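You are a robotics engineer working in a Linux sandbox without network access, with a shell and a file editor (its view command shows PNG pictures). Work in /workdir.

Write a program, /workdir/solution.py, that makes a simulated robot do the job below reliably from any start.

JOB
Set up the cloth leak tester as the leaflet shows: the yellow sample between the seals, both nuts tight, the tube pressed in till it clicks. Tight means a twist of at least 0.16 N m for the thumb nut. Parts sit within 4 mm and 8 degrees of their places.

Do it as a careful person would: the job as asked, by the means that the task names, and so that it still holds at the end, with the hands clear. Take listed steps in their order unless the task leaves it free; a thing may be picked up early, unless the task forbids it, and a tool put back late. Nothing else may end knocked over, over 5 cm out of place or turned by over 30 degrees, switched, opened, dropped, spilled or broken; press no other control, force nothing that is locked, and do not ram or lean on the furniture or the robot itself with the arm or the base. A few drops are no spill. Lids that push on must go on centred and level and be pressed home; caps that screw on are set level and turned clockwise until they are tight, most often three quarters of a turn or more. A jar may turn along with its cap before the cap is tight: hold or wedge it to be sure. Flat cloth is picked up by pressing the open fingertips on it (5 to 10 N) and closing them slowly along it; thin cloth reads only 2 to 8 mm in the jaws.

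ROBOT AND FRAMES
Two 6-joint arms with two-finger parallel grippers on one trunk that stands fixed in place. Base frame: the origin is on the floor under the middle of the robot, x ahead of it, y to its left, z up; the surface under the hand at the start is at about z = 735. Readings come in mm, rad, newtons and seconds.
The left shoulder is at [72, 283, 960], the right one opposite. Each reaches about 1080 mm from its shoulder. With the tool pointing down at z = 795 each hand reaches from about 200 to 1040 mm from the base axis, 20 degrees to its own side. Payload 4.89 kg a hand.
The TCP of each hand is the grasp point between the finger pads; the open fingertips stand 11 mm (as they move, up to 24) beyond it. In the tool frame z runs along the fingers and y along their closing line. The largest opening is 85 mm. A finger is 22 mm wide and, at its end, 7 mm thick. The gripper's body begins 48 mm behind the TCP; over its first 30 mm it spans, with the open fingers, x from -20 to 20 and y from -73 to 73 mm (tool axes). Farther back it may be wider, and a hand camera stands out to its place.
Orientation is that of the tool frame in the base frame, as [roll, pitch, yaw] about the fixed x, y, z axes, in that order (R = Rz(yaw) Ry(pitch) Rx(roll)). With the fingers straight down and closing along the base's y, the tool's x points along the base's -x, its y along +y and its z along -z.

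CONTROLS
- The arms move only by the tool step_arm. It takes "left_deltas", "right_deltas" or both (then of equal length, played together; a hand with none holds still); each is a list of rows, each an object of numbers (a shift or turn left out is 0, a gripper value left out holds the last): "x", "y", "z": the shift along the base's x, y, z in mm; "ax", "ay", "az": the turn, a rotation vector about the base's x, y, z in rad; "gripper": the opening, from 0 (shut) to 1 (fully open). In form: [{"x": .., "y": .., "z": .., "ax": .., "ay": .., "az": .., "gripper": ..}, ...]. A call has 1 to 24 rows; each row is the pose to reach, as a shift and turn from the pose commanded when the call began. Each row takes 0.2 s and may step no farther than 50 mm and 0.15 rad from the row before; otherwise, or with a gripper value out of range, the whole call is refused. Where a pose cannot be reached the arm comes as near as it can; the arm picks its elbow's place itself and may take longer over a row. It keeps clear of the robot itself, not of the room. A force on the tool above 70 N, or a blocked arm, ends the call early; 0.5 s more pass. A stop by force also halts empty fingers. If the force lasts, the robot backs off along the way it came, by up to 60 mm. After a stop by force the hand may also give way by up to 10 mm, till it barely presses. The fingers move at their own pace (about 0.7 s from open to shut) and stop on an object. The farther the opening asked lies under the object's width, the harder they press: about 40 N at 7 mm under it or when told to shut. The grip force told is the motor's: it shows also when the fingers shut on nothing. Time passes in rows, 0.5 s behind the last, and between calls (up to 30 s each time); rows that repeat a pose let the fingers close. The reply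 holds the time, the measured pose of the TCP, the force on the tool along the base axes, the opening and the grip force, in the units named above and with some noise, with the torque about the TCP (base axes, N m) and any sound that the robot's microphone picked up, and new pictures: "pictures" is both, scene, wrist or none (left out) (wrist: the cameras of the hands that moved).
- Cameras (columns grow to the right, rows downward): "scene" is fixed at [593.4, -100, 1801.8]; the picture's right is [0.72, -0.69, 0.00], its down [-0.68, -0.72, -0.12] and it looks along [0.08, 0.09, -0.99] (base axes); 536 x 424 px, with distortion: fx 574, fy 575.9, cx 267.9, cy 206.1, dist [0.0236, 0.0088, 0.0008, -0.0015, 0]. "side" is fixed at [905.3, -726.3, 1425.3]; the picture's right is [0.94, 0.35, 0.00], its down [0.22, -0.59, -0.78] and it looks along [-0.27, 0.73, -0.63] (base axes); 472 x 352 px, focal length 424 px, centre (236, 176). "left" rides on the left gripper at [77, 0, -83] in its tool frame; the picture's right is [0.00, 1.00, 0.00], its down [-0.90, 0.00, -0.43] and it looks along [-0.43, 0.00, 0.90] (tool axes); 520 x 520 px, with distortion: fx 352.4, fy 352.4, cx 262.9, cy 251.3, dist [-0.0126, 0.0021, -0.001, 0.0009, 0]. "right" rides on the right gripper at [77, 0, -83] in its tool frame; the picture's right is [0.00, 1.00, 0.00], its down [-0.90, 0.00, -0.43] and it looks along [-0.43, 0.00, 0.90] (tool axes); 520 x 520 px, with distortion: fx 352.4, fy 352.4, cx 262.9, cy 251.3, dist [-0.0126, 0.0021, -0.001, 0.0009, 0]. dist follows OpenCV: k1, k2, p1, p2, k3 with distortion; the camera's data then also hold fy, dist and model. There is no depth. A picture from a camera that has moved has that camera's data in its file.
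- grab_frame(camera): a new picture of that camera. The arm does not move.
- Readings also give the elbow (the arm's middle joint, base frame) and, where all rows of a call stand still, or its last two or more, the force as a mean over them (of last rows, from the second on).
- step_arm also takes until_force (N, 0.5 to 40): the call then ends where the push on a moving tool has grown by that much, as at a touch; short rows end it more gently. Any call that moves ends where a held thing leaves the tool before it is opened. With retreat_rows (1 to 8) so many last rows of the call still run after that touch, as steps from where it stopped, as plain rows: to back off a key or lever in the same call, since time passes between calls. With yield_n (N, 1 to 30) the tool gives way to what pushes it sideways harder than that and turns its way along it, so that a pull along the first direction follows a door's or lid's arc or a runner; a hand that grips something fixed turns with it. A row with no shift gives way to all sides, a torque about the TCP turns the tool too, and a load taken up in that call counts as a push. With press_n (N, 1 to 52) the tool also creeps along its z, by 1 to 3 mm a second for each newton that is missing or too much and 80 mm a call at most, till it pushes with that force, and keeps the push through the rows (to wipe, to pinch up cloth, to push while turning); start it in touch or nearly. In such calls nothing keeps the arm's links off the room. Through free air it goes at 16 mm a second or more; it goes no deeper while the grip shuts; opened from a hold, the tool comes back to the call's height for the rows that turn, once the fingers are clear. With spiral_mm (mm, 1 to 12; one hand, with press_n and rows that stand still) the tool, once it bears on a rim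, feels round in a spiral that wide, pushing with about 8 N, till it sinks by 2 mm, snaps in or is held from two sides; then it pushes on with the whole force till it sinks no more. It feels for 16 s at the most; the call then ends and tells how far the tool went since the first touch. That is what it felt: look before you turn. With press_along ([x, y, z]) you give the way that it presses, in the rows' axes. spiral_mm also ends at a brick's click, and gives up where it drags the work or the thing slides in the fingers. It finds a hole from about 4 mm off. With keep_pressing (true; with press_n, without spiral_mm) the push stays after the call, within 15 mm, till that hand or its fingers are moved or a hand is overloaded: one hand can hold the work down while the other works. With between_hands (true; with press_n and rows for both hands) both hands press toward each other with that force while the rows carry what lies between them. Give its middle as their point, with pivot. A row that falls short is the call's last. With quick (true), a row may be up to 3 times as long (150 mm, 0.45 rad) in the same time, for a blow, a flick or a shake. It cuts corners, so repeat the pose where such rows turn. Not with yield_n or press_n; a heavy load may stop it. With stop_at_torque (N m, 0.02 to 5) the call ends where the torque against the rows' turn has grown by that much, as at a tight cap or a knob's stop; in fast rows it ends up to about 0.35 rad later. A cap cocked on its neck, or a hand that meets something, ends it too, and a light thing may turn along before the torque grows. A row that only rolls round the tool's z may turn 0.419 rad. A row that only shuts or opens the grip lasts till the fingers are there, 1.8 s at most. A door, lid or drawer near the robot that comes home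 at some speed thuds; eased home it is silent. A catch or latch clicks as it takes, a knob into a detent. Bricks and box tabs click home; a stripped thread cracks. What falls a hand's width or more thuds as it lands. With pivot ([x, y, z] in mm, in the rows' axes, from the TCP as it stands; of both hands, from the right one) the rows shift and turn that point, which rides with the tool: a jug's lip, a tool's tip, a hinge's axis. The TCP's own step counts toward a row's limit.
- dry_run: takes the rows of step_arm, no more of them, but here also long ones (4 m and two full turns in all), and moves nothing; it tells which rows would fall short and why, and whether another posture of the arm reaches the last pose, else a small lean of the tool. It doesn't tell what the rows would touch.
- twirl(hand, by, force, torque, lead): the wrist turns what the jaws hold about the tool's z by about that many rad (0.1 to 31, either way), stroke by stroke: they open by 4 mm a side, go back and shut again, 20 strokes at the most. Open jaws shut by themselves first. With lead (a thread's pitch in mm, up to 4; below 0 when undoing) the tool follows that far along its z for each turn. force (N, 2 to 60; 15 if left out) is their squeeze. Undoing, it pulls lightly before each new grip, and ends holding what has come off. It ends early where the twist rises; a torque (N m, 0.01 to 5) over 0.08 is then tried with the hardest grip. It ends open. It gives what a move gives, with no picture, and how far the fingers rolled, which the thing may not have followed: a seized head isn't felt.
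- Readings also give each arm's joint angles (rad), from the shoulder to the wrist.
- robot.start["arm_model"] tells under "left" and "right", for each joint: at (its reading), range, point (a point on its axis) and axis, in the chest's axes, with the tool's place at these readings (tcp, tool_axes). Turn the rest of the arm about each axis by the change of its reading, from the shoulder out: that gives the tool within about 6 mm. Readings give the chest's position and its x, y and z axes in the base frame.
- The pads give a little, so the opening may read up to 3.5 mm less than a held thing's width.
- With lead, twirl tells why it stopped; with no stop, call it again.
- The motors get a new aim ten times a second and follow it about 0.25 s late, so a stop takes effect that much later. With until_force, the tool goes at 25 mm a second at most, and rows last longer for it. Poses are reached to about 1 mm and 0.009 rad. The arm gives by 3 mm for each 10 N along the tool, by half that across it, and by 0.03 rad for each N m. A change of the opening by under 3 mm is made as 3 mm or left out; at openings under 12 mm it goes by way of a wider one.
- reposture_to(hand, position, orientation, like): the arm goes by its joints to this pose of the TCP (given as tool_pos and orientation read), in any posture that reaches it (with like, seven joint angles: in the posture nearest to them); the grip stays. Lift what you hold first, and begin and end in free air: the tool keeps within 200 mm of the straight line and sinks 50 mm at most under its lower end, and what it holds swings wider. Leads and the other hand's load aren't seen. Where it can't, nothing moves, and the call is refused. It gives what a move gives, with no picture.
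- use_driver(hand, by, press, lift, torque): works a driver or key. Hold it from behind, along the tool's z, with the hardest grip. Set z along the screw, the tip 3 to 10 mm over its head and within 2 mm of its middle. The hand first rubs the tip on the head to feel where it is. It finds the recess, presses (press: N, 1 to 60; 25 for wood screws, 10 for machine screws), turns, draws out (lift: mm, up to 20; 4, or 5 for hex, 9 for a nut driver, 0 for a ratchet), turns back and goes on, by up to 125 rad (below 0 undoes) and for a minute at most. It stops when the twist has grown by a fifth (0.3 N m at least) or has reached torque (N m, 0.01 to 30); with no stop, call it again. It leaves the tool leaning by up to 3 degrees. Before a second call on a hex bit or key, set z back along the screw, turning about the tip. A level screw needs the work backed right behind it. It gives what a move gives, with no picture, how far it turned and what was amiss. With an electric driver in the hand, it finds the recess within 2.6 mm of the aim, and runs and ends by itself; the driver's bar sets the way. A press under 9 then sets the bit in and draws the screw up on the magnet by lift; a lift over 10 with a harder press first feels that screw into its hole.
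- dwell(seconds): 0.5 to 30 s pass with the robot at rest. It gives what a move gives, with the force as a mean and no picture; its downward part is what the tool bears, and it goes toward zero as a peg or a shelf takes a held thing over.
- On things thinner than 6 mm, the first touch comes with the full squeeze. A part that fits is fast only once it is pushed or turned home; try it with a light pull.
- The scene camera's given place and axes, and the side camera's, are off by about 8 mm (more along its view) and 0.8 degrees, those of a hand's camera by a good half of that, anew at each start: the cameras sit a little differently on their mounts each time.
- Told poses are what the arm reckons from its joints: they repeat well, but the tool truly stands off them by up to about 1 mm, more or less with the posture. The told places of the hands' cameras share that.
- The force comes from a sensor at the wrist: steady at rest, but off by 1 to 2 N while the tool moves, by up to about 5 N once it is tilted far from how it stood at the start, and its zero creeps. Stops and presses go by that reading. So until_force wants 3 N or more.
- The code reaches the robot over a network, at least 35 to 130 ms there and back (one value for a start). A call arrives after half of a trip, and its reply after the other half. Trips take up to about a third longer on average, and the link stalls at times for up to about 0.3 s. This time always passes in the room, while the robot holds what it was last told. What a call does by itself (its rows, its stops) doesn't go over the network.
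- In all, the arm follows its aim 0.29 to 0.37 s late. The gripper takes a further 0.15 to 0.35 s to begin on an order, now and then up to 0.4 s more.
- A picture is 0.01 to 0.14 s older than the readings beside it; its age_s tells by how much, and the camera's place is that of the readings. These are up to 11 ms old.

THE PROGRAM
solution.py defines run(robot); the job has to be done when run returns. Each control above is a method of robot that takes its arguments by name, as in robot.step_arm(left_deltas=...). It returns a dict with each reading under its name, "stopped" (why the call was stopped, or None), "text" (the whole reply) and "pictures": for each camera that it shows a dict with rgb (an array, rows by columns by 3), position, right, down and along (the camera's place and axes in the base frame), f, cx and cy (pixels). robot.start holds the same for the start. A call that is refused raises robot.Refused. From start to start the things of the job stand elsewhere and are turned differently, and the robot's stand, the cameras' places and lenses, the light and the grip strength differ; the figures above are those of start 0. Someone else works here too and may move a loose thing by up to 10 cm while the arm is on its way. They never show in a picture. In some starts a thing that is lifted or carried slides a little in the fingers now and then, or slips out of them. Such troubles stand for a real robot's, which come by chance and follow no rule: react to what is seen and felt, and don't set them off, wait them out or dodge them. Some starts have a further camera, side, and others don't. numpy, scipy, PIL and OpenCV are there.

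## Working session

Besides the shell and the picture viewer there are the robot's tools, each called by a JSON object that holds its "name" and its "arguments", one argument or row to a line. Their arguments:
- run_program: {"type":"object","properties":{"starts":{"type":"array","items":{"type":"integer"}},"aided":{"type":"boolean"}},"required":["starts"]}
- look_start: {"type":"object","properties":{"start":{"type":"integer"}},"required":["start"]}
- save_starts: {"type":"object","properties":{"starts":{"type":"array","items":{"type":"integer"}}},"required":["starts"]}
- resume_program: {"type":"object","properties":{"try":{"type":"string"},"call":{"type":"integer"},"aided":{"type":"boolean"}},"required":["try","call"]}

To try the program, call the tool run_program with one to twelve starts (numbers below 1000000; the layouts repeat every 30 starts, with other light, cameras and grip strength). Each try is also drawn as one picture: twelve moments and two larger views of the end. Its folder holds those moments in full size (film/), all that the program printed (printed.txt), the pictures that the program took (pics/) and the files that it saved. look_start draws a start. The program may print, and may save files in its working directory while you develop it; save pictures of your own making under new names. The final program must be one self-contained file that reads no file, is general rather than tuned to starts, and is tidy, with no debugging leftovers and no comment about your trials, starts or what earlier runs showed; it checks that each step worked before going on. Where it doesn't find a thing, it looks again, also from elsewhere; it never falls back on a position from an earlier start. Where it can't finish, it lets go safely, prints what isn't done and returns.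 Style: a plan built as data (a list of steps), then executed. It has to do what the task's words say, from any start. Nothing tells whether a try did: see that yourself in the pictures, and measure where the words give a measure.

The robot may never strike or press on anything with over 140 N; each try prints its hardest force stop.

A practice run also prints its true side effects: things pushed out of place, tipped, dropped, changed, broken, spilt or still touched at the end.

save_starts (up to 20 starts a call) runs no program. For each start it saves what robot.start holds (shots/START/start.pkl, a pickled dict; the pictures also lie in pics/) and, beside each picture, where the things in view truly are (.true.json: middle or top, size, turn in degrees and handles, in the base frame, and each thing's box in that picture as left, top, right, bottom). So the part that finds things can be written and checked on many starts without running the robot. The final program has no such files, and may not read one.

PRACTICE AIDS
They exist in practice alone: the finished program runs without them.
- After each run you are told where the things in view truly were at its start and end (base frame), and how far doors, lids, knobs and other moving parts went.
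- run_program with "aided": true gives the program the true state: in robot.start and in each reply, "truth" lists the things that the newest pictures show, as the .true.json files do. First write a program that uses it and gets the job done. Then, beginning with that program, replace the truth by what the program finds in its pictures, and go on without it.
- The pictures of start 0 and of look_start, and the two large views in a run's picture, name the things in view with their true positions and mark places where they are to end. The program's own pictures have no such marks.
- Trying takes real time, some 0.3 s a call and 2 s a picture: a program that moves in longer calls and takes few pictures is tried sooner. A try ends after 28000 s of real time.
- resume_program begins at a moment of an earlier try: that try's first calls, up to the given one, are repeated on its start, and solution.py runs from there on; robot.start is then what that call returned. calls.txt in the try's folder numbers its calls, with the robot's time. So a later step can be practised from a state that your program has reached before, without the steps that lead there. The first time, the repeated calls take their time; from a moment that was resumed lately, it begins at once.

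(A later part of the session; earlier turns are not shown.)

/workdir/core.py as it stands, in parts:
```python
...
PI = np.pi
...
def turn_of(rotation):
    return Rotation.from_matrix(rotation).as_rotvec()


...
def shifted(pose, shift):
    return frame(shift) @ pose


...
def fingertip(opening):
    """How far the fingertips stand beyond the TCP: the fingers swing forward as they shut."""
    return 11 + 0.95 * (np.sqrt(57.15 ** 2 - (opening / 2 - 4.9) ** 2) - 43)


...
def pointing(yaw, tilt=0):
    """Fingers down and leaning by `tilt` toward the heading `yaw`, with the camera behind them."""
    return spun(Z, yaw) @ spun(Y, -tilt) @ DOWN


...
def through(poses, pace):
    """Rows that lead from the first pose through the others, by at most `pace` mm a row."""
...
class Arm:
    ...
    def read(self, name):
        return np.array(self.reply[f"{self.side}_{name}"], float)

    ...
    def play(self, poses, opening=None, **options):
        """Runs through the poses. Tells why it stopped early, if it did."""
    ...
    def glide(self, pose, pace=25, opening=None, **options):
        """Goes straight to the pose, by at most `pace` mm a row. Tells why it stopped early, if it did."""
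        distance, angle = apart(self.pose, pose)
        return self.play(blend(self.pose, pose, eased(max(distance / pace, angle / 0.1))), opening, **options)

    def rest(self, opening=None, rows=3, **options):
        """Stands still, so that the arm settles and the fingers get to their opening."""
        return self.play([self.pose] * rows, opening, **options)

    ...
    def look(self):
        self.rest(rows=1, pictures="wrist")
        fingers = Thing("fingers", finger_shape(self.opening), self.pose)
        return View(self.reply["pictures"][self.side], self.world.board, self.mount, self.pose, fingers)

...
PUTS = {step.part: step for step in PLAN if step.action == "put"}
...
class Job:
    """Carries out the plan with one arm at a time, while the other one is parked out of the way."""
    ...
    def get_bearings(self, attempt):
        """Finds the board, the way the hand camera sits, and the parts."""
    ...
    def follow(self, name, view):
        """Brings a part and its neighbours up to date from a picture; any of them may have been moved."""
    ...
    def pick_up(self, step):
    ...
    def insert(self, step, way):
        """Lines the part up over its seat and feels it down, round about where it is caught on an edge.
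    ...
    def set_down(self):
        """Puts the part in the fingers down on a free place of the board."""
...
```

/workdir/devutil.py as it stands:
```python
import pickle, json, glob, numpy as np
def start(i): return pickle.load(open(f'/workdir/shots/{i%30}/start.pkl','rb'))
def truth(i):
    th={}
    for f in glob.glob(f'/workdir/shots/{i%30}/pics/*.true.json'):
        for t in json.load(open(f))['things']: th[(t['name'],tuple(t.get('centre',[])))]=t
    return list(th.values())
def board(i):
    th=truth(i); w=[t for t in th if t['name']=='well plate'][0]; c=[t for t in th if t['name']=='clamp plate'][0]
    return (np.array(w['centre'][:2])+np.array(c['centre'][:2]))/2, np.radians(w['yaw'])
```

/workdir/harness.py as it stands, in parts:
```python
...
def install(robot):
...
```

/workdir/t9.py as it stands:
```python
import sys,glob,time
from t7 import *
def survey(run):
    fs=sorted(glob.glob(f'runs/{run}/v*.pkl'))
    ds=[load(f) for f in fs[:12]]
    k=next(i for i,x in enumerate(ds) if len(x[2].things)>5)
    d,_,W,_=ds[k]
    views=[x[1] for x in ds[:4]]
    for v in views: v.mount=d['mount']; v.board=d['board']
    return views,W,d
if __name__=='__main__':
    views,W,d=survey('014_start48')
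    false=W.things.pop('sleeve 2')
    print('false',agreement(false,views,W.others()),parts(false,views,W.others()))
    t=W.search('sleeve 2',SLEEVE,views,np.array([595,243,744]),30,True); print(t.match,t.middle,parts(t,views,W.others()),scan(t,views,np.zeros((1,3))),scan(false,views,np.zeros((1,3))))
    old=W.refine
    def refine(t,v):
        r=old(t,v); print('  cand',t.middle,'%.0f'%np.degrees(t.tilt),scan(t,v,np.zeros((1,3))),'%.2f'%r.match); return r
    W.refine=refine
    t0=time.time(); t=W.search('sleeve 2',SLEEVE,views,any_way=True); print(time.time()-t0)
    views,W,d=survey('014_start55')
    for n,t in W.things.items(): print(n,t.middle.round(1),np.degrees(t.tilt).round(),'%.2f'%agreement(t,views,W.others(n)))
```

```bash
cd /workdir && grep -A8 "^108 " runs/007_start4/log.txt | sed -E 's/right joints allow.*//' | cut -c1-170; cat fake.py; cat t11.py
```

```text
108 t270 3r  g40 d [0. 0. 0.] err [-0.1  0.   0.1] z 776.9 F [-0.1  0.3 -0.1] w 41.2 4.6  
109 t271 3r   d [0. 0. 0.] err [0. 0. 0.] z 776.9 F [-0.2  0.6  0. ] w 40.0 0.4 STOP stopped in row 2 (right hand): the held thing left the tool; the commanded pose is no
TROUBLE the seal 1 is not in the fingers
"""kinematic dry run of the whole job with true poses"""
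import sys,time,core
from core import *
import t6, devutil as D
class Fake:
    class Refused(Exception): pass
    def __init__(s,i):
        s.start=D.start(i); s.rep=dict(s.start); s.rep.update(text='',stopped=None); s.t=0; s.job=None; s.maxstep=0; s.carried=[]
    def step_arm(s,**k):
        h='left' if 'left_deltas' in k else 'right'; rows=k[h+'_deltas']; r=s.rep=dict(s.rep); r['stopped']=None; r['text']=''
        arm=next(a for a in (s.job.arm,s.job.idle) if a.side==h)
        P=np.array([[0]*6]+[[w[a] for a in('x','y','z','ax','ay','az')] for w in rows])
        if norm(np.diff(P[:,:3],axis=0)).max()>50 or max(norm(turn_of(turn(b)@turn(a).T)) for a,b in zip(P[:-1,3:],P[1:,3:]))>.15: raise s.Refused('step')
        pose=frame(arm.pose[:3,3]+P[-1,:3],turn(P[-1,3:])@arm.pose[:3,:3]); s.t+=.2*len(rows)+.6
        if k.get('until_force') in(5,6): pose[2,3]+=6; r['stopped']='force'
        if k.get('press_n',0)>20: r['text']='heard: snap'
        r[h+'_tool_pos']=pose[:3,3]; r[h+'_orientation']=Rotation.from_matrix(pose[:3,:3]).as_euler('xyz')
        j,ok=arm.linkage.joints(pose[None]); r[h+'_joint angles']=np.insert(j[0],2,0)
        if not ok[0]: print('  beyond limits',j.round(2))
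        if 'gripper' in rows[-1]:
            g=rows[-1]['gripper']*85; sh=s.shape; grip=sh and abs(g-(sh.grip[0]-sh.squeeze))<.01
            r[h+'_width']=sh.held_width if grip else g; r[h+'_grasp_force']=30 if grip else 0
        return r
    def twirl(s,**k): s.rep=dict(s.rep,stopped='twist'); return s.rep
def dry(i,hook=None):
    f=Fake(i); f.shape=None; J=f.job=Job(f); W=t6.world(i); J.world.board[:]=W.board; J.world.things=W.things; J.arm.is_calibrated=True
    J.idle.travel(PARKED); n=[len(J.survey(k)) for k in (0,1)]
    J.calibrate_camera([]); out=[]
    if hook: hook(J)
    for s in PLAN:
        if s.part not in W.things or s.host not in W.things: continue
        f.shape=s.shape; t=f.t
        try: J.carry_out(s)
        except Trouble as e: print(' ',i,s.part,e); break
        out.append(J.arm.side[0])
    J.withdraw(); print(i,n,''.join(out),'t%.0f'%f.t,f.cal,flush=True)
Arm.look=lambda s:1
def _fit(t,*a,**k): t=t.at(t.pose); t.match=.9; return t
core.fit=_fit; core.seek=_fit
def _cal(base,views,*a): _cal.n.append(len(views)); return base
_cal.n=Fake.cal=[]; core.calibrate=_cal
Job.follow=Job.sight_load=Job.sight_host=lambda *a:None
if __name__=='__main__':
    for i in map(int,sys.argv[1:]): _cal.n.clear(); dry(i)
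import sys,glob,time
from t9 import *
import devutil
for run in sys.argv[1:]:
    views,W,d=survey(run); st=int(run.split('start')[1]); tr=devutil.truth(st); t0=time.time()
    W.things={'base':W.things['base']}; out=''
    c=np.array([x['centre'] for x in tr if 'centre' in x])
    for step in sorted(PUTS.values(), key=lambda step: -step.shape.half.prod()):
        t=W.find(step.part,step.shape,views)
        if t:
            W.things[step.part]=t; e=norm(c-t.middle).min()
            out+=f' {step.part}:{t.match:.2f}'+(f'(off {e:.0f} at {carry(inverse(W.board),[t.middle])[0].round()})' if e>3 else '')
        else: out+=f' {step.part}:NONE'
    print(run,out,'%.0fs'%(time.time()-t0),flush=True)
```

```bash
cd /workdir && cat > solution.py <<'EOF'
import sys; sys.path.insert(0,'/workdir')
import core, harness
from core import *
def run(robot):
    spy=harness.install(robot); J=Job(spy); J.get_bearings(0); W=J.world; arm=J.arm
    step=PUTS['seal 1']; J.pick_up(step); J.set_down()
    def trial(deeper,cmd,yaw,wall=False):
        thing=W.things[step.part]; c=thing.middle; top=W.board[2,3]
        R=pointing(turn_of(W.board[:3,:3])[2]+PI/2+yaw)
        z=top+1+fingertip(13 if wall else 27.5)-deeper
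        def pose(c): return shifted(R,np.r_[c[:2],z]+(15.3*R[:3,1] if wall else 0))
        arm.glide(shifted(pose(c),45*Z),20,opening=21 if wall else 58); J.follow(step.part,arm.look()); c=W.things[step.part].middle
        arm.glide(shifted(pose(c),12*Z),10); s=arm.play(through([arm.pose,pose(c)],3),until_force=12); z0=arm.pose[2,3]
        arm.rest(cmd); a=(arm.pose[2,3]-z0,arm.read('wrist_force')[2],arm.read('width'),arm.read('grasp_force'))
        s2=arm.play(through([arm.pose,shifted(arm.pose,12*Z)],6)); arm.rest(rows=8)
        b=(arm.read('width'),arm.read('grasp_force'))
        if wall: arm.look()
        arm.glide(shifted(arm.pose,(z+max(deeper,0)+0.5-arm.pose[2,3])*Z),5); arm.rest(21 if wall else 58)
        print('wall' if wall else 'across','deeper',deeper,'cmd',cmd,'yaw',yaw,'z %.1f'%(z0-z),'up %.1f F %.1f w %.1f g %.1f'%a,'-> w %.1f g %.1f'%b,bool(s),bool(s2))
    for yaw in (0,0.9):
        for cmd in (25,29,32):
            for deeper in (-1,0,1,2,3): trial(deeper,cmd,yaw)
    for cmd in (6,0):
        for deeper in (-1,0,1): trial(deeper,cmd,0,True)
EOF
```

```text
(no output)
```

{"name": "run_program", "arguments": {
  "starts": [63,66],
  "aided": true
}}

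```text
start 63: the program ran to its end; ended at 652 s after 382 calls; force stops 0; side effects: none; picture: runs/019_start63/film.png
truly, at the start (base frame, mm): drip cup middle [712.0, -70.0, 769.0], turned -52.0 degrees; leg sleeve middle [581.0, 101.0, 773.0], turned -7.0 degrees; leg sleeve middle [518.0, 64.0, 773.0], turned -116.0 degrees; well plate middle [647.0, 124.0, 769.0], turned -45.0 degrees; seal ring middle [771.0, 148.0, 757.0], turned -45.0 degrees; seal ring middle [711.0, 209.0, 757.0], turned -45.0 degrees; cloth sample hoop middle [651.0, 269.0, 758.0], turned -45.0 degrees; clamp plate middle [972.0, -202.0, 766.0], turned -45.0 degrees; funnel middle [923.0, -352.0, 776.0], turned -52.0 degrees; thumb nut middle [834.0, -238.0, 753.0], turned 87.0 degrees; thumb nut middle [902.0, -286.0, 753.0], turned -45.0 degrees; sight tube middle [1008.0, -81.0, 821.0], turned -45.0 degrees; tester base middle [824.0, -25.0, 807.0], turned -45.0 degrees; grey work board middle [810.0, -39.0, 753.0], turned -45.0 degrees; tester leaflet middle [1017.0, 146.0, 868.0], turned -45.0 degrees
truly, at the end (base frame, mm): drip cup middle [712.0, -70.0, 769.0], turned -52.0 degrees; leg sleeve middle [581.0, 101.0, 773.0], turned -7.0 degrees; leg sleeve middle [518.0, 64.0, 773.0], turned -116.0 degrees; well plate middle [647.0, 124.0, 769.0], turned -45.0 degrees; seal ring middle [618.0, -18.0, 749.0], turned -76.0 degrees; seal ring middle [711.0, 209.0, 757.0], turned -45.0 degrees; cloth sample hoop middle [651.0, 269.0, 758.0], turned -45.0 degrees; clamp plate middle [972.0, -202.0, 766.0], turned -45.0 degrees; funnel middle [923.0, -352.0, 776.0], turned -52.0 degrees; thumb nut middle [834.0, -238.0, 753.0], turned 87.0 degrees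; thumb nut middle [902.0, -286.0, 753.0], turned -45.0 degrees; sight tube middle [1008.0, -81.0, 821.0], turned -45.0 degrees; grey work board middle [810.0, -39.0, 753.0], turned -45.0 degrees; tester base middle [824.0, -25.0, 807.0], turned -45.0 degrees; tester leaflet middle [1017.0, 146.0, 868.0], turned -45.0 degrees
s deeper 2 cmd 29 yaw 0 z 93.7 up 3.1 F 6.5 w 29.2 g 0.0 -> w 28.5 g 0.1 True False
across deeper 3 cmd 29 yaw 0 z 94.3 up 3.2 F 7.6 w 28.9 g 0.1 -> w 28.5 g 0.1 True False
across deeper -1 cmd 32 yaw 0 z 90.2 up 2.9 F 6.9 w 31.8 g 0.1 -> w 31.1 g 0.0 True False
across deeper 0 cmd 32 yaw 0 z 91.7 up 2.2 F 8.3 w 31.8 g 0.1 -> w 31.1 g 0.0 True False
across deeper 1 cmd 32 yaw 0 z 91.8 up 2.6 F 6.7 w 31.8 g 0.1 -> w 31.1 g 0.0 True False
across deeper 2 cmd 32 yaw 0 z 93.1 up 2.7 F 7.2 w 31.8 g 0.0 -> w 31.1 g 0.0 True False
across deeper 3 cmd 32 yaw 0 z 93.7 up 3.0 F 7.3 w 31.8 g 0.1 -> w 31.1 g 0.1 True False
across deeper -1 cmd 25 yaw 0.9 z 89.5 up 2.1 F 6.7 w 25.2 g 0.1 -> w 24.4 g 0.1 True False
across deeper 0 cmd 25 yaw 0.9 z 89.4 up 3.4 F 6.7 w 25.2 g 0.1 -> w 24.8 g 0.1 True False
across deeper 1 cmd 25 yaw 0.9 z 90.1 up 3.2 F 6.7 w 24.8 g 0.0 -> w 24.1 g 0.1 True False
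across deeper 2 cmd 25 yaw 0.9 z 90.7 up 3.6 F 6.4 w 24.8 g 0.1 -> w 24.1 g 0.1 True False
across deeper 3 cmd 25 yaw 0.9 z 91.2 up 3.5 F 6.6 w 25.2 g 0.0 -> w 24.4 g 0.1 True False
across deeper -1 cmd 29 yaw 0.9 z 87.0 up 3.1 F 6.0 w 29.2 g 0.1 -> w 28.5 g 0.0 True False
across deeper 0 cmd 29 yaw 0.9 z 88.3 up 3.5 F 8.1 w 28.5 g 0.0 -> w 27.8 g 0.0 True False
across deeper 1 cmd 29 yaw 0.9 z 88.8 up 3.4 F 8.1 w 28.9 g 0.1 -> w 28.1 g 0.1 True False
across deeper 2 cmd 29 yaw 0.9 z 89.8 up 3.3 F 7.4 w 29.2 g 0.1 -> w 28.5 g 0.0 True False
across deeper 3 cmd 29 yaw 0.9 z 90.6 up 3.3 F 6.0 w 29.6 g 0.0 -> w 28.9 g 0.1 True False
across deeper -1 cmd 32 yaw 0.9 z 86.7 up 2.8 F 8.1 w 31.4 g 0.0 -> w 30.7 g 0.0 True False
across deeper 0 cmd 32 yaw 0.9 z 87.5 up 3.2 F 7.7 w 31.8 g 0.1 -> w 30.7 g 0.1 True False
across deeper 1 cmd 32 yaw 0.9 z 87.8 up 3.4 F 8.2 w 32.6 g 0.0 -> w 31.1 g 0.1 True False
across deeper 2 cmd 32 yaw 0.9 z 89.0 up 3.2 F 8.0 w 32.6 g 0.0 -> w 31.4 g 0.1 True False
across deeper 3 cmd 32 yaw 0.9 z 90.0 up 3.1 F 8.3 w 31.8 g 0.1 -> w 31.1 g 0.0 True False
wall deeper -1 cmd 6 yaw 0 z 88.3 up -0.3 F 8.7 w 7.0 g 1.3 -> w 6.7 g 0.2 True False
wall deeper 0 cmd 6 yaw 0 z 87.5 up 0.9 F 7.6 w 5.9 g 0.7 -> w 5.5 g 0.0 True False
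wall deeper 1 cmd 6 yaw 0 z 88.2 up 1.8 F 7.1 w 5.9 g 1.0 -> w 5.5 g 0.0 True False
wall deeper -1 cmd 0 yaw 0 z 86.1 up 1.4 F 7.8 w 0.0 g 27.8 -> w 0.0 g 27.2 True False
wall deeper 0 cmd 0 yaw 0 z 86.1 up 1.6 F 9.2 w 0.0 g 27.3 -> w 0.0 g 27.3 True False
wall deeper 1 cmd 0 yaw 0 z 86.7 up 1.8 F 8.5 w 0.0 g 27.6 -> w 0.0 g 27.1 True False

start 66: the program crashed; ended at 706 s after 346 calls; force stops 0; side effects: tester seal1 is still touched; picture: runs/019_start66/film.png
truly, at the start (base frame, mm): drip cup middle [566.0, -95.0, 769.0], turned 75.0 degrees; leg sleeve middle [653.0, -124.0, 773.0], turned -87.0 degrees; leg sleeve middle [524.0, -377.0, 773.0], turned -168.0 degrees; well plate middle [495.0, -270.0, 769.0], turned -90.0 degrees; seal ring middle [600.0, -340.0, 757.0], turned -90.0 degrees; seal ring middle [600.0, -255.0, 757.0], turned -90.0 degrees; cloth sample hoop middle [600.0, -170.0, 758.0], turned -90.0 degrees; clamp plate middle [495.0, -730.0, 766.0], turned -90.0 degrees; funnel middle [552.0, -864.0, 776.0], turned -23.0 degrees; thumb nut middle [404.0, -687.0, 753.0], turned 1.0 degrees; thumb nut middle [385.0, -740.0, 753.0], turned -90.0 degrees; sight tube middle [605.0, -670.0, 821.0], turned -90.0 degrees; tester base middle [515.0, -500.0, 807.0], turned -90.0 degrees; grey work board middle [495.0, -500.0, 753.0], turned -90.0 degrees; tester leaflet middle [770.0, -500.0, 868.0], turned -90.0 degrees
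truly, at the end (base frame, mm): drip cup middle [566.0, -95.0, 769.0], turned 75.0 degrees; leg sleeve middle [653.0, -124.0, 773.0], turned -87.0 degrees; leg sleeve middle [524.0, -377.0, 773.0], turned -168.0 degrees; well plate middle [495.0, -270.0, 769.0], turned -90.0 degrees; seal ring middle [600.0, -340.0, 757.0], turned -90.0 degrees; seal ring middle [372.0, -476.0, 793.0], turned -109.0 degrees; cloth sample hoop middle [600.0, -170.0, 758.0], turned -90.0 degrees; clamp plate middle [495.0, -730.0, 766.0], turned -90.0 degrees; funnel middle [552.0, -864.0, 776.0], turned -23.0 degrees; thumb nut middle [404.0, -687.0, 753.0], turned 1.0 degrees; thumb nut middle [385.0, -740.0, 753.0], turned -90.0 degrees; sight tube middle [605.0, -670.0, 821.0], turned -90.0 degrees; grey work board middle [495.0, -500.0, 753.0], turned -90.0 degrees; tester base middle [515.0, -500.0, 807.0], turned -90.0 degrees; tester leaflet middle [770.0, -500.0, 868.0], turned -90.0 degrees
0.4 F 1.5 w 27.6 g 8.6 -> w 27.6 g 8.9 False False
across deeper 1 cmd 25 yaw 0.9 z -0.3 up 1.1 F 3.7 w 28.0 g 8.2 -> w 28.0 g 8.0 False False
across deeper 2 cmd 25 yaw 0.9 z 0.1 up 1.3 F 5.9 w 27.6 g 9.1 -> w 27.3 g 8.9 False False
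across deeper 3 cmd 25 yaw 0.9 z -0.6 up 3.1 F 9.4 w 28.0 g 9.5 -> w 27.6 g 8.3 False False
across deeper -1 cmd 29 yaw 0.9 z -0.7 up 1.3 F 4.2 w 31.1 g 5.4 -> w 30.8 g 4.2 False False
across deeper 0 cmd 29 yaw 0.9 z 0.1 up 1.3 F 3.9 w 30.4 g 5.0 -> w 30.4 g 4.8 False False
across deeper 1 cmd 29 yaw 0.9 z -0.2 up 0.7 F 4.6 w 30.8 g 4.9 -> w 30.8 g 4.3 False False
across deeper 2 cmd 29 yaw 0.9 z -0.3 up 1.3 F 5.2 w 30.4 g 5.7 -> w 30.4 g 4.5 False False
across deeper 3 cmd 29 yaw 0.9 z 0.1 up 2.4 F 2.0 w 26.9 g 8.3 -> w 30.1 g 5.0 False False
across deeper -1 cmd 32 yaw 0.9 z -0.1 up 0.8 F 4.3 w 33.2 g 3.5 -> w 33.2 g 3.1 False False
across deeper 0 cmd 32 yaw 0.9 z -0.5 up 0.7 F 2.0 w 33.2 g 3.8 -> w 32.9 g 3.1 False False
across deeper 1 cmd 32 yaw 0.9 z 0.6 up 1.2 F 5.5 w 33.2 g 3.3 -> w 32.9 g 3.3 False False
across deeper 2 cmd 32 yaw 0.9 z 0.4 up 0.6 F 4.3 w 33.2 g 3.3 -> w 32.9 g 3.2 False False
across deeper 3 cmd 32 yaw 0.9 z -0.6 up 2.7 F 1.4 w 32.9 g 1.5 -> w 33.2 g 3.3 False False
wall deeper -1 cmd 6 yaw 0 z 0.2 up 0.1 F 0.9 w 12.9 g 24.6 -> w 12.9 g 24.9 False False
wall deeper 0 cmd 6 yaw 0 z -0.3 up 0.0 F 0.6 w 12.9 g 19.7 -> w 12.9 g 18.8 False False
wall deeper 1 cmd 6 yaw 0 z 0.3 up 0.2 F 0.8 w 12.2 g 19.1 -> w 12.2 g 19.0 False False
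wall deeper -1 cmd 0 yaw 0 z 0.3 up 0.0 F 1.1 w 12.2 g 32.9 -> w 12.2 g 32.5 False False
Traceback (most recent call last):
  File "solution.py", line 24, in run
    for deeper in (-1,0,1): trial(deeper,cmd,0,True)
                            ~~~~~^^^^^^^^^^^^^^^^^^^
  File "solution.py", line 12, in trial
    arm.glide(shifted(pose(c),45*Z),20,opening=21 if wall else 58); J.follow(step.part,arm.look()); c=W.things[step.part].middle
                                                                    ~~~~~~~~^^^^^^^^^^^^^^^^^^^^^^
  File "/workdir/harness.py", line 60, in new
    r=old(*a,**k); after(r,*a,**k); return r
  File "/workdir/core.py", line 1400, in follow
    raise Trouble(f"the {name} is not where it was")
core.Trouble: the seal 1 is not where it was
```

```bash
cd /workdir && cat runs/019_start66/printed.txt | head -40; tail -12 runs/019_start66/log.txt | cut -c1-170; ls runs/019_start66/*.pkl | tail -8; head -3 runs/019_start63/printed.txt
```

```text
across deeper -1 cmd 25 yaw 0 z -0.1 up 4.3 F 13.3 w 26.2 g 3.8 -> w 25.2 g 0.2 False True
across deeper 0 cmd 25 yaw 0 z -0.3 up 0.6 F 3.8 w 27.6 g 8.1 -> w 27.6 g 7.5 False False
across deeper 1 cmd 25 yaw 0 z 0.1 up 1.6 F 4.0 w 27.6 g 8.1 -> w 27.6 g 7.7 False False
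across deeper 2 cmd 25 yaw 0 z -0.0 up 1.4 F 2.9 w 27.6 g 8.3 -> w 27.6 g 8.0 False False
across deeper 3 cmd 25 yaw 0 z 0.3 up 2.1 F 7.2 w 27.6 g 8.4 -> w 27.6 g 7.4 False False
across deeper -1 cmd 29 yaw 0 z -0.4 up 1.3 F 4.7 w 30.8 g 4.5 -> w 30.8 g 4.3 False False
across deeper 0 cmd 29 yaw 0 z -0.1 up 1.3 F 4.5 w 30.4 g 5.3 -> w 30.4 g 5.0 False False
across deeper 1 cmd 29 yaw 0 z 0.6 up 1.4 F 6.3 w 31.1 g 6.2 -> w 30.8 g 4.5 False False
across deeper 2 cmd 29 yaw 0 z 1.0 up 0.5 F 5.1 w 30.4 g 5.2 -> w 30.4 g 4.8 False False
across deeper 3 cmd 29 yaw 0 z -0.2 up 2.3 F 15.1 w 30.4 g 10.0 -> w 30.4 g 4.9 False True
across deeper -1 cmd 32 yaw 0 z 0.1 up 0.7 F 4.0 w 33.2 g 3.0 -> w 33.2 g 2.9 False False
across deeper 0 cmd 32 yaw 0 z -0.3 up 0.6 F 3.5 w 33.2 g 3.6 -> w 33.2 g 3.1 False False
across deeper 1 cmd 32 yaw 0 z 0.1 up 0.9 F 2.3 w 33.2 g 3.1 -> w 33.2 g 2.3 False False
across deeper 2 cmd 32 yaw 0 z 0.3 up 0.8 F 3.1 w 33.2 g 3.8 -> w 32.9 g 2.8 False False
across deeper 3 cmd 32 yaw 0 z 0.1 up 1.6 F 7.9 w 33.2 g 3.4 -> w 33.2 g 3.0 False False
across deeper -1 cmd 25 yaw 0.9 z 0.2 up 1.3 F 5.8 w 28.3 g 9.1 -> w 28.0 g 8.1 False False
across deeper 0 cmd 25 yaw 0.9 z 0.3 up 0.4 F 1.5 w 27.6 g 8.6 -> w 27.6 g 8.9 False False
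across deeper 1 cmd 25 yaw 0.9 z -0.3 up 1.1 F 3.7 w 28.0 g 8.2 -> w 28.0 g 8.0 False False
across deeper 2 cmd 25 yaw 0.9 z 0.1 up 1.3 F 5.9 w 27.6 g 9.1 -> w 27.3 g 8.9 False False
across deeper 3 cmd 25 yaw 0.9 z -0.6 up 3.1 F 9.4 w 28.0 g 9.5 -> w 27.6 g 8.3 False False
across deeper -1 cmd 29 yaw 0.9 z -0.7 up 1.3 F 4.2 w 31.1 g 5.4 -> w 30.8 g 4.2 False False
across deeper 0 cmd 29 yaw 0.9 z 0.1 up 1.3 F 3.9 w 30.4 g 5.0 -> w 30.4 g 4.8 False False
across deeper 1 cmd 29 yaw 0.9 z -0.2 up 0.7 F 4.6 w 30.8 g 4.9 -> w 30.8 g 4.3 False False
across deeper 2 cmd 29 yaw 0.9 z -0.3 up 1.3 F 5.2 w 30.4 g 5.7 -> w 30.4 g 4.5 False False
across deeper 3 cmd 29 yaw 0.9 z 0.1 up 2.4 F 2.0 w 26.9 g 8.3 -> w 30.1 g 5.0 False False
across deeper -1 cmd 32 yaw 0.9 z -0.1 up 0.8 F 4.3 w 33.2 g 3.5 -> w 33.2 g 3.1 False False
across deeper 0 cmd 32 yaw 0.9 z -0.5 up 0.7 F 2.0 w 33.2 g 3.8 -> w 32.9 g 3.1 False False
across deeper 1 cmd 32 yaw 0.9 z 0.6 up 1.2 F 5.5 w 33.2 g 3.3 -> w 32.9 g 3.3 False False
across deeper 2 cmd 32 yaw 0.9 z 0.4 up 0.6 F 4.3 w 33.2 g 3.3 -> w 32.9 g 3.2 False False
across deeper 3 cmd 32 yaw 0.9 z -0.6 up 2.7 F 1.4 w 32.9 g 1.5 -> w 33.2 g 3.3 False False
wall deeper -1 cmd 6 yaw 0 z 0.2 up 0.1 F 0.9 w 12.9 g 24.6 -> w 12.9 g 24.9 False False
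wall deeper 0 cmd 6 yaw 0 z -0.3 up 0.0 F 0.6 w 12.9 g 19.7 -> w 12.9 g 18.8 False False
wall deeper 1 cmd 6 yaw 0 z 0.3 up 0.2 F 0.8 w 12.2 g 19.1 -> w 12.2 g 19.0 False False
wall deeper -1 cmd 0 yaw 0 z 0.3 up 0.0 F 1.1 w 12.2 g 32.9 -> w 12.2 g 32.5 False False
Traceback (most recent call last):
  File "solution.py", line 24, in run
336 t689 w906 1r {'pictures': 'wrist'}  d [0. 0. 0.] err [ 0.2 -0.1  0. ] z 817.0 F [-0.2  0.4  0.7] w 20.6 0.0  
   follow seal 1 0.88 [ -29.3 -122.1    3.5] tilt 0
337 t692 w908 7r   d [  0.5  -0.7 -33. ] err [-0.1 -0.2  0.1] z 784.1 F [-0.1  0.5  0.8] w 20.6 0.1  
338 t693 w909 4r {'until_force': 12}  d [  0.1   0.2 -12.1] err [0.3 0.  0.3] z 772.3 F [-0.2  0.2  1.2] w 20.6 0.1  
339 t695 w911 3r  g0 d [0. 0. 0.] err [-0.1  0.1  0. ] z 772.3 F [-0.4 -0.1  1.1] w 12.2 32.9  
340 t696 w913 2r   d [ 0.  0. 12.] err [-0.2  0.3 -0.3] z 784.0 F [-0.8  0.8  0.3] w 12.2 32.1  
341 t698 w916 8r   d [0. 0. 0.] err [0.1 0.  0.1] z 784.1 F [-0.8  1.   0.3] w 12.2 32.5  
342 t700 w917 1r {'pictures': 'wrist'}  d [0. 0. 0.] err [0. 0. 0.] z 784.1 F [-0.9  1.   0.2] w 12.2 32.8  
343 t702 w920 6r   d [  0.    0.  -11.6] err [ 0.3 -0.2 -0.1] z 772.4 F [-0.3  0.9  1. ] w 12.2 32.6  
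344 t703 w922 3r  g21 d [0. 0. 0.] err [0. 0. 0.] z 772.4 F [0.  0.9 1.1] w 21.3 0.1  
345 t705 w924 6r  g21 d [-0.4 -0.2 43.6] err [-0.1  0.2  0.1] z 816.1 F [-0.3  0.1  0.2] w 21.3 0.1  
346 t706 w926 1r {'pictures': 'wrist'}  d [0. 0. 0.] err [ 0.1 -0.1  0. ] z 816.1 F [-0.5  0.1  0.1] w 21.3 0.1  
runs/019_start66/v312.pkl
runs/019_start66/v316.pkl
runs/019_start66/v322.pkl
runs/019_start66/v326.pkl
runs/019_start66/v332.pkl
runs/019_start66/v336.pkl
runs/019_start66/v342.pkl
runs/019_start66/v346.pkl
across deeper -1 cmd 25 yaw 0 z 101.8 up -3.3 F 8.0 w 25.2 g 0.0 -> w 24.8 g 0.1 True False
across deeper 0 cmd 25 yaw 0 z 93.2 up 3.0 F 8.3 w 25.2 g 0.0 -> w 24.4 g 0.1 True False
across deeper 1 cmd 25 yaw 0 z 93.6 up 3.2 F 7.1 w 24.8 g 0.1 -> w 24.1 g 0.1 True False
```

```bash
cd /workdir && wc -l src/* && cat src/10_geometry.py src/20_shapes.py
```

```text
   91 src/10_geometry.py
  228 src/20_shapes.py
   90 src/30_body.py
  302 src/40_vision.py
  136 src/50_world.py
  245 src/60_arm.py
  119 src/65_grasp.py
   37 src/70_job.py
  471 src/80_run.py
 1719 total
"""Sets up the cloth leak tester as its leaflet shows.

The parts are known by their shapes. They are found by fitting those shapes to the edges in the
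hand camera's pictures, and every part is carried through the same cycle: look, grip, look at it in
the fingers, feel it into its seat, let go, look again. Lengths are in mm, angles in rad.
"""
from contextlib import suppress
from dataclasses import dataclass, replace
from functools import cached_property, lru_cache
from itertools import product

import cv2
import numpy as np
from scipy.optimize import least_squares
from scipy.spatial.transform import Rotation

PI = np.pi
FAR = 1e4
X, Y, Z = np.eye(3)


class Trouble(Exception):
    """Something did not go as meant; the step may be tried again."""


class NoWay(Trouble):
    """The arm cannot get there, and has not moved."""


# ---------------------------------------------------------------------------------------- geometry

def turn(vector):
    return Rotation.from_rotvec(vector).as_matrix()


def turn_of(rotation):
    return Rotation.from_matrix(rotation).as_rotvec()


def frame(position=(0, 0, 0), rotation=np.eye(3)):
    """A pose, or a stack of poses, as a 4 x 4 matrix."""
    position, rotation = np.asarray(position, float), np.asarray(rotation, float)
    pose = np.zeros(np.broadcast_shapes(position.shape[:-1], rotation.shape[:-2]) + (4, 4))
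    pose[..., :3, :3], pose[..., :3, 3], pose[..., 3, 3] = rotation, position, 1
    return pose


def spun(axis, angles):
    return frame(rotation=turn(np.multiply.outer(angles, axis)))


def shifted(pose, shift):
    return frame(shift) @ pose


def inverse(pose):
    return np.linalg.inv(pose)


def carry(pose, points):
    """The points, given in the pose's own frame, in the frame that the pose is given in."""
    return np.asarray(points) @ np.swapaxes(pose[..., :3, :3], -1, -2) + pose[..., None, :3, 3]


def norm(vectors):
    return np.linalg.norm(vectors, axis=-1)


def unit(vectors):
    return vectors / (norm(vectors)[..., None] + 1e-12)


def angle_between(a, b):
    return np.arccos(np.clip((a * b).sum(-1), -1, 1))


def swing(a, b):
    """The smallest rotation that takes direction a to direction b."""
    return turn(unit(np.cross(a, b)) * angle_between(a, b))


def span(half, step):
    """Evenly spaced values to both sides of zero."""
    count = int(half / step + 0.01)
    return np.arange(-count, count + 1) * step


def grid(*ranges):
    return np.stack(np.meshgrid(*ranges, indexing="ij"), -1).reshape(-1, len(ranges)).astype(float)


# ------------------------------------------------------------------------------------------ shapes

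def block(half_x, half_y, bottom, top, x=0, y=0):
    """A solid is a box cut down to a ring: x, y, z of its middle, half sizes, outer and inner radius."""
    return x, y, (bottom + top) / 2, half_x, half_y, (top - bottom) / 2, FAR, -FAR


def barrel(radius, bottom, top, bore=-FAR, x=0, y=0, half_y=FAR):
    return x, y, (bottom + top) / 2, radius, min(radius, half_y), (top - bottom) / 2, radius, bore


def arc(radius, z, x=0, start=0, sweep=2 * PI):
    """An edge is a row of points, each with the direction of the edge there."""
    count = int(np.clip(radius * sweep / 2.5, 14, 48))
    a = start + (np.arange(count) + 0.5) * sweep / count
    return np.c_[x + radius * np.cos(a), radius * np.sin(a), z + 0 * a, -np.sin(a), np.cos(a), 0 * a]


def line(a, b):
    a, b = np.array(a, float), np.array(b, float)
    count = int(np.clip(norm(b - a) / 2.5, 2, 24))
    along = (np.arange(count)[:, None] + 1) / (count + 1)
    return np.c_[a + along * (b - a), np.tile(unit(b - a), (count, 1))]


def rectangle(half_x, half_y, z):
    corners = [(half_x, half_y, z), (-half_x, half_y, z), (-half_x, -half_y, z), (half_x, -half_y, z)]
    return np.vstack([line(corners[i - 1], corners[i]) for i in range(4)])


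@dataclass(eq=False)
class Shape:
    """A rigid thing in its own frame: z up, the origin in the middle of its foot."""
    solids: list
    edges: list = ()        # sharp edges
    flanks: list = ()       # round walls with an outline: x, bottom, top, radius below, radius above
    paint: tuple = ()       # its telling colour, and points on it that have that colour
    round: bool = True
    reversible: bool = False
    fallen: tuple = ()      # tilts at which it comes to rest when it is not upright
    grip: tuple = ()        # width in the jaws, and the heights between which it has that width
    tips: tuple = ()        # heights down to which the fingertips may reach, best first
    squeeze: float = 9      # how far under its width the jaws are driven
    squash: float = 0       # how far it gives way to them
    lean: float = 1.5       # how much is lost for each rad by which the fingers lean

    def __post_init__(self):
        self.solids = np.array(self.solids, float)
        low = (self.solids[:, :3] - self.solids[:, 3:6]).min(0)
        high = (self.solids[:, :3] + self.solids[:, 3:6]).max(0)
        self.middle, self.half, self.height = (low + high) / 2, (high - low) / 2, high[2]
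        self.flat = self.half[2] < self.half[0] / 3

    @property
    def held_width(self):
        return self.grip[0] - self.squash - 0.5

    def distance(self, points):
        """How far the points are outside the shape; never more than the true distance."""
        offset = points[..., None, :] - self.solids[:, :3]
        out = np.abs(offset) - self.solids[:, 3:6]
        radius = np.hypot(offset[..., 0], offset[..., 1])
        opening = np.sqrt(np.maximum(np.maximum(self.solids[:, 7], 0) ** 2 - self.solids[:, 4] ** 2, 0))
        ring = np.maximum(radius - self.solids[:, 6], self.solids[:, 7] - radius)
        ring = np.where(opening > 0, np.maximum(ring, opening - np.abs(offset[..., 0])), ring)
        side = np.hypot(np.maximum(out[..., 0], 0), np.maximum(out[..., 1], 0))
        side = np.maximum(side + np.minimum(out[..., :2].max(-1), 0), ring)
        outside = np.hypot(np.maximum(side, 0), np.maximum(out[..., 2], 0))
        return (outside + np.minimum(np.maximum(side, out[..., 2]), 0)).min(-1)

    def hides(self, points, eye, skin=0.4):
        """Which of the points cannot be seen from the eye, because the shape is in the way."""
        start = points[:, None] - self.solids[:, :3]
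        way = (eye - points)[:, None] + 1e-9
        half = self.solids[:, 3:6] - skin
        ends = np.stack([(-half - start) / way, (half - start) / way])
        enter, leave = np.maximum(ends.min(0).max(-1), 0), np.minimum(ends.max(0).min(-1), 1)
        length = (way[..., :2] ** 2).sum(-1)
        nearest = -(start[..., :2] * way[..., :2]).sum(-1) / length
        miss = (start[..., :2] ** 2).sum(-1) - nearest ** 2 * length
        outer, inner = (np.sqrt(np.maximum(np.maximum(radius, 0) ** 2 - miss, 0) / length)
                        for radius in (self.solids[:, 6] - skin, self.solids[:, 7] + skin))
        enter, leave = np.maximum(enter, nearest - outer), np.minimum(leave, nearest + outer)
        return ((leave > enter) & ((enter < nearest - inner) | (leave > nearest + inner))).any(1)

    def outline(self, eye):
        """The edges and outlines that show from the eye."""
        rows = list(self.edges)
        for x, bottom, top, below, above in self.flanks:
            radius = below + (above - below) * (eye[2] - bottom) / (top - bottom)
            away = np.hypot(eye[0] - x, eye[1])
            if abs(radius) < 0.8 * away:
                for a in np.arctan2(eye[1], eye[0] - x) + np.arccos(radius / away) * np.array([1, -1]):
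                    out = np.array([np.cos(a), np.sin(a), 0])
                    rows.append(line(x * X + below * out + bottom * Z, x * X + above * out + top * Z))
        rows = np.vstack(rows)
        return rows[~self.hides(rows[:, :3], eye)]

    def grounded(self, pose):
        """The pose that is turned like this one, with the middle over the origin and the lowest point at its level."""
        pose = frame(rotation=pose[:3, :3]) @ frame(-self.middle)
        return shifted(pose, -carry(pose, self.hull)[:, 2].min() * Z)

    @cached_property
    def hull(self):
        """Points that span the outside of the shape."""
        points = []
        for x, y, z, half_x, half_y, half_z, radius, _ in self.solids:
            for level in np.linspace(z - half_z, z + half_z, 2 + int(half_z / 15)):
                rim = rectangle(half_x, half_y, level)[::4] if radius == FAR else arc(radius, level)[::3]
                points.append(rim[:, :3] + (x, y, 0))
        return np.vstack(points)


def spots(*edges):
    return np.vstack(edges)[::2, :3]


RODS = (-58, 58)

BASE = Shape(
    [block(85, 55, 0, 15), barrel(31, 15, 21.5, bore=26)] + [barrel(4, 15, 123, x=x) for x in RODS],
    [rectangle(84.6, 54.8, 15), arc(31, 21.5), arc(26, 21.5)], [(x, 25, 120, 3.9, 3.9) for x in RODS],
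    ("blue", spots(rectangle(74, 44, 15))), round=False)
CUP = Shape(
    [barrel(25, 0, 45, bore=23.2), barrel(25, 0, 2)],
    [arc(25.2, 45), arc(23.2, 45), arc(24.8, 0)], [(0, 0, 45, 24.9, 25.1)],
    ("white", spots(arc(24.2, 45), arc(25, 30), arc(25, 15))), fallen=(0.3, PI / 2, PI),
    grip=(50, 8, 45), tips=(24, 32), squeeze=4)
SLEEVE = Shape(
    [barrel(9.5, 0, 55, bore=4.3)],
    [arc(r, z) for r in (9.4, 4.3) for z in (0, 55)], [(0, 0, 55, 9.4, 9.4)],
    ("black", spots(*(arc(9.5, z) for z in (10, 22, 34, 46)), arc(2.5, 55))), reversible=True,
    fallen=(PI / 2,), grip=(19, 0, 55), tips=(41, 33))
WELL_PLATE = Shape(
    [block(72, 28, 0, 8), barrel(27.7, 8, 29.5, bore=23.5, half_y=19.5)]
    + [barrel(9.5, 8, 29.5, bore=4.4, x=x) for x in RODS],
    [rectangle(72, 28, 0), rectangle(72, 28, 7.8), arc(13.9, 7.8)]
    + [arc(r, 29.5, x) for r in (9.5, 4.4) for x in RODS]
    + [arc(r, 29.5, start=a - 0.75, sweep=1.5) for r in (27.7, 23.5) for a in (0, PI)],
    [(x, 8, 29.5, 9.5, 9.5) for x in RODS],
    ("metal", spots(rectangle(42, 22, 8))), round=False, grip=(56, 0, 8), tips=(-3, 0.8, 4))
SEAL = Shape(
    [barrel(22, 0, 6, bore=14)], [arc(r, z) for r in (22, 14) for z in (0, 6)], (),
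    ("red", spots(arc(18, 6), arc(18, 0))), reversible=True,
    grip=(44, 0, 6), tips=(1,), squeeze=19, squash=16, lean=6)
HOOP = Shape(
    [barrel(22, 0, 9)], [arc(r, z) for r in (22.1, 17.8) for z in (0, 9)], (),
    ("yellow", spots(*(arc(r, z) for r in (6, 13) for z in (0, 9)))), reversible=True,
    grip=(44, 0, 9), tips=(1.5, 4), squeeze=5, lean=3)
CLAMP_PLATE = Shape(
    [block(72, 28, 0, 8), barrel(18, 8, 24, bore=13.2)],
    [rectangle(72, 28, 0), rectangle(72, 28, 7.8), arc(18, 23.8), arc(13.2, 23.8), arc(18, 8)]
    + [arc(4.5, 7.8, x) for x in RODS], [(0, 8, 24, 18, 18)],
    ("black", spots(rectangle(42, 22, 8))), round=False, grip=(56, 0, 8), tips=(-3, 0.8, 4))
NUT = Shape(
    [barrel(14.4, 4, 15, bore=4), barrel(8, 0, 4, bore=4)],
    [arc(14.2, 15), arc(4, 15), arc(14.2, 4), arc(8, 0), arc(4, 0)], [(0, 4, 15, 14.3, 14.3)],
    ("brass", spots(arc(7, 15), arc(11, 15), arc(11, 4))), fallen=(PI, PI / 2),
    grip=(28.5, 4, 15), tips=(4, 5.5))
TUBE = Shape(
    [barrel(12.5, 0, 150, bore=9.7)],
    [arc(r, z) for r in (12.4, 9.7) for z in (0, 150)], [(0, z, z + 75, 12.4, 12.4) for z in (0, 75)],
    ("glass", spots(*(arc(12.5, z) for z in (30, 60, 90, 120)))), reversible=True,
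    fallen=(PI / 2,), grip=(25, 0, 150), tips=(125, 135), squeeze=7)
FUNNEL = Shape(
    [barrel(8, 0, 20), barrel(12.4, 20, 24), barrel(27.8, 49, 60, bore=25.8)]
    + [barrel(12 + 0.63 * rise, 24 + rise, 29 + rise) for rise in range(0, 25, 5)],
    [arc(27.8, 60), arc(25.8, 60), arc(7.9, 0)],
    [(0, 0, 20, 8, 8), (0, 24, 49, 12, 27.8), (0, 49, 60, 27.8, 27.8)],
    ("orange", spots(arc(20, 49), arc(27.8, 54), arc(20, 36))), fallen=(1.19, PI),
    grip=(55.6, 49, 60), tips=(44, 48, 50.5), squeeze=5)

# What stands still, in the frame of the work board's top: x along it, y toward the leaflet.
BOARD_HALF = np.array([420, 165])
BOARD_THICK = 10.5
BOARD_TOP = 735 + BOARD_THICK
RAIL_HEIGHT = 8
BASE_ON_BOARD = frame((0, 20, 0))
FURNITURE = Shape(
    [block(*BOARD_HALF, -BOARD_THICK, 0), block(600, 305, -60, -BOARD_THICK, y=100),    # board and table
     block(2000, 50, -700, 1500, y=455), block(110, 45, 200, 350, x=-820, y=375),       # wall and door lever
     block(700, 135, 770, 1500, y=285)]                                                 # wall shelf
    + [block(25, out, 560 + 2 * out, 800, x=x, y=410 - out)                             # its brackets
       for x in (-455, 455) for out in (25, 50, 75, 100)])
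HOLDERS = Shape(
    [barrel(3.5, 0, 25, x=x, y=-110) for x in (-300, -240)]
    + [barrel(9, 0, 25, x=170, y=110), barrel(14, 0, 25, x=260, y=110)]
    + [block(3, 24, 0, RAIL_HEIGHT, x + side, 105) for x in (-330, -245, -160) for side in (-10, 10)]
    + [block(3, 30, 0, RAIL_HEIGHT, x + side) for x in (-230, 230) for side in (-38, 38)])
LEAFLET = Shape([block(225, 170, -60, 6, y=165)])
LEAFLET_ON_BOARD = frame((0, 178, -BOARD_THICK), turn(0.96 * X))
TRUNK = Shape([block(155, 560, 600, 800, x=25), barrel(60, 800, 1600)])


@dataclass(eq=False)
class Thing:
    name: str
    shape: Shape
    pose: np.ndarray
    match: float = 0        # how well it agreed with the pictures

    @property
    def middle(self):
        return carry(self.pose, [self.shape.middle])[0]

    def at(self, pose):
        return Thing(self.name, self.shape, pose)

    @property
    def tilt(self):
        """How far it is from upright."""
        tilt = angle_between(self.pose[:3, 2], Z)
        return min(tilt, PI - tilt) if self.shape.reversible else tilt

    def is_near(self, points, reach):
        """Which of the points are within reach of the box round the thing."""
        out = np.abs((points - self.middle) @ self.pose[:3, :3]) - self.shape.half
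        return (out[..., 0] < reach) & (out[..., 1] < reach) & (out[..., 2] < reach)

    def distance(self, points):
        return self.shape.distance(carry(inverse(self.pose), points))

    def hides(self, points, eye):
        local = carry(inverse(self.pose), np.vstack([points, eye]))
        return self.shape.hides(local[:-1], local[-1])
```

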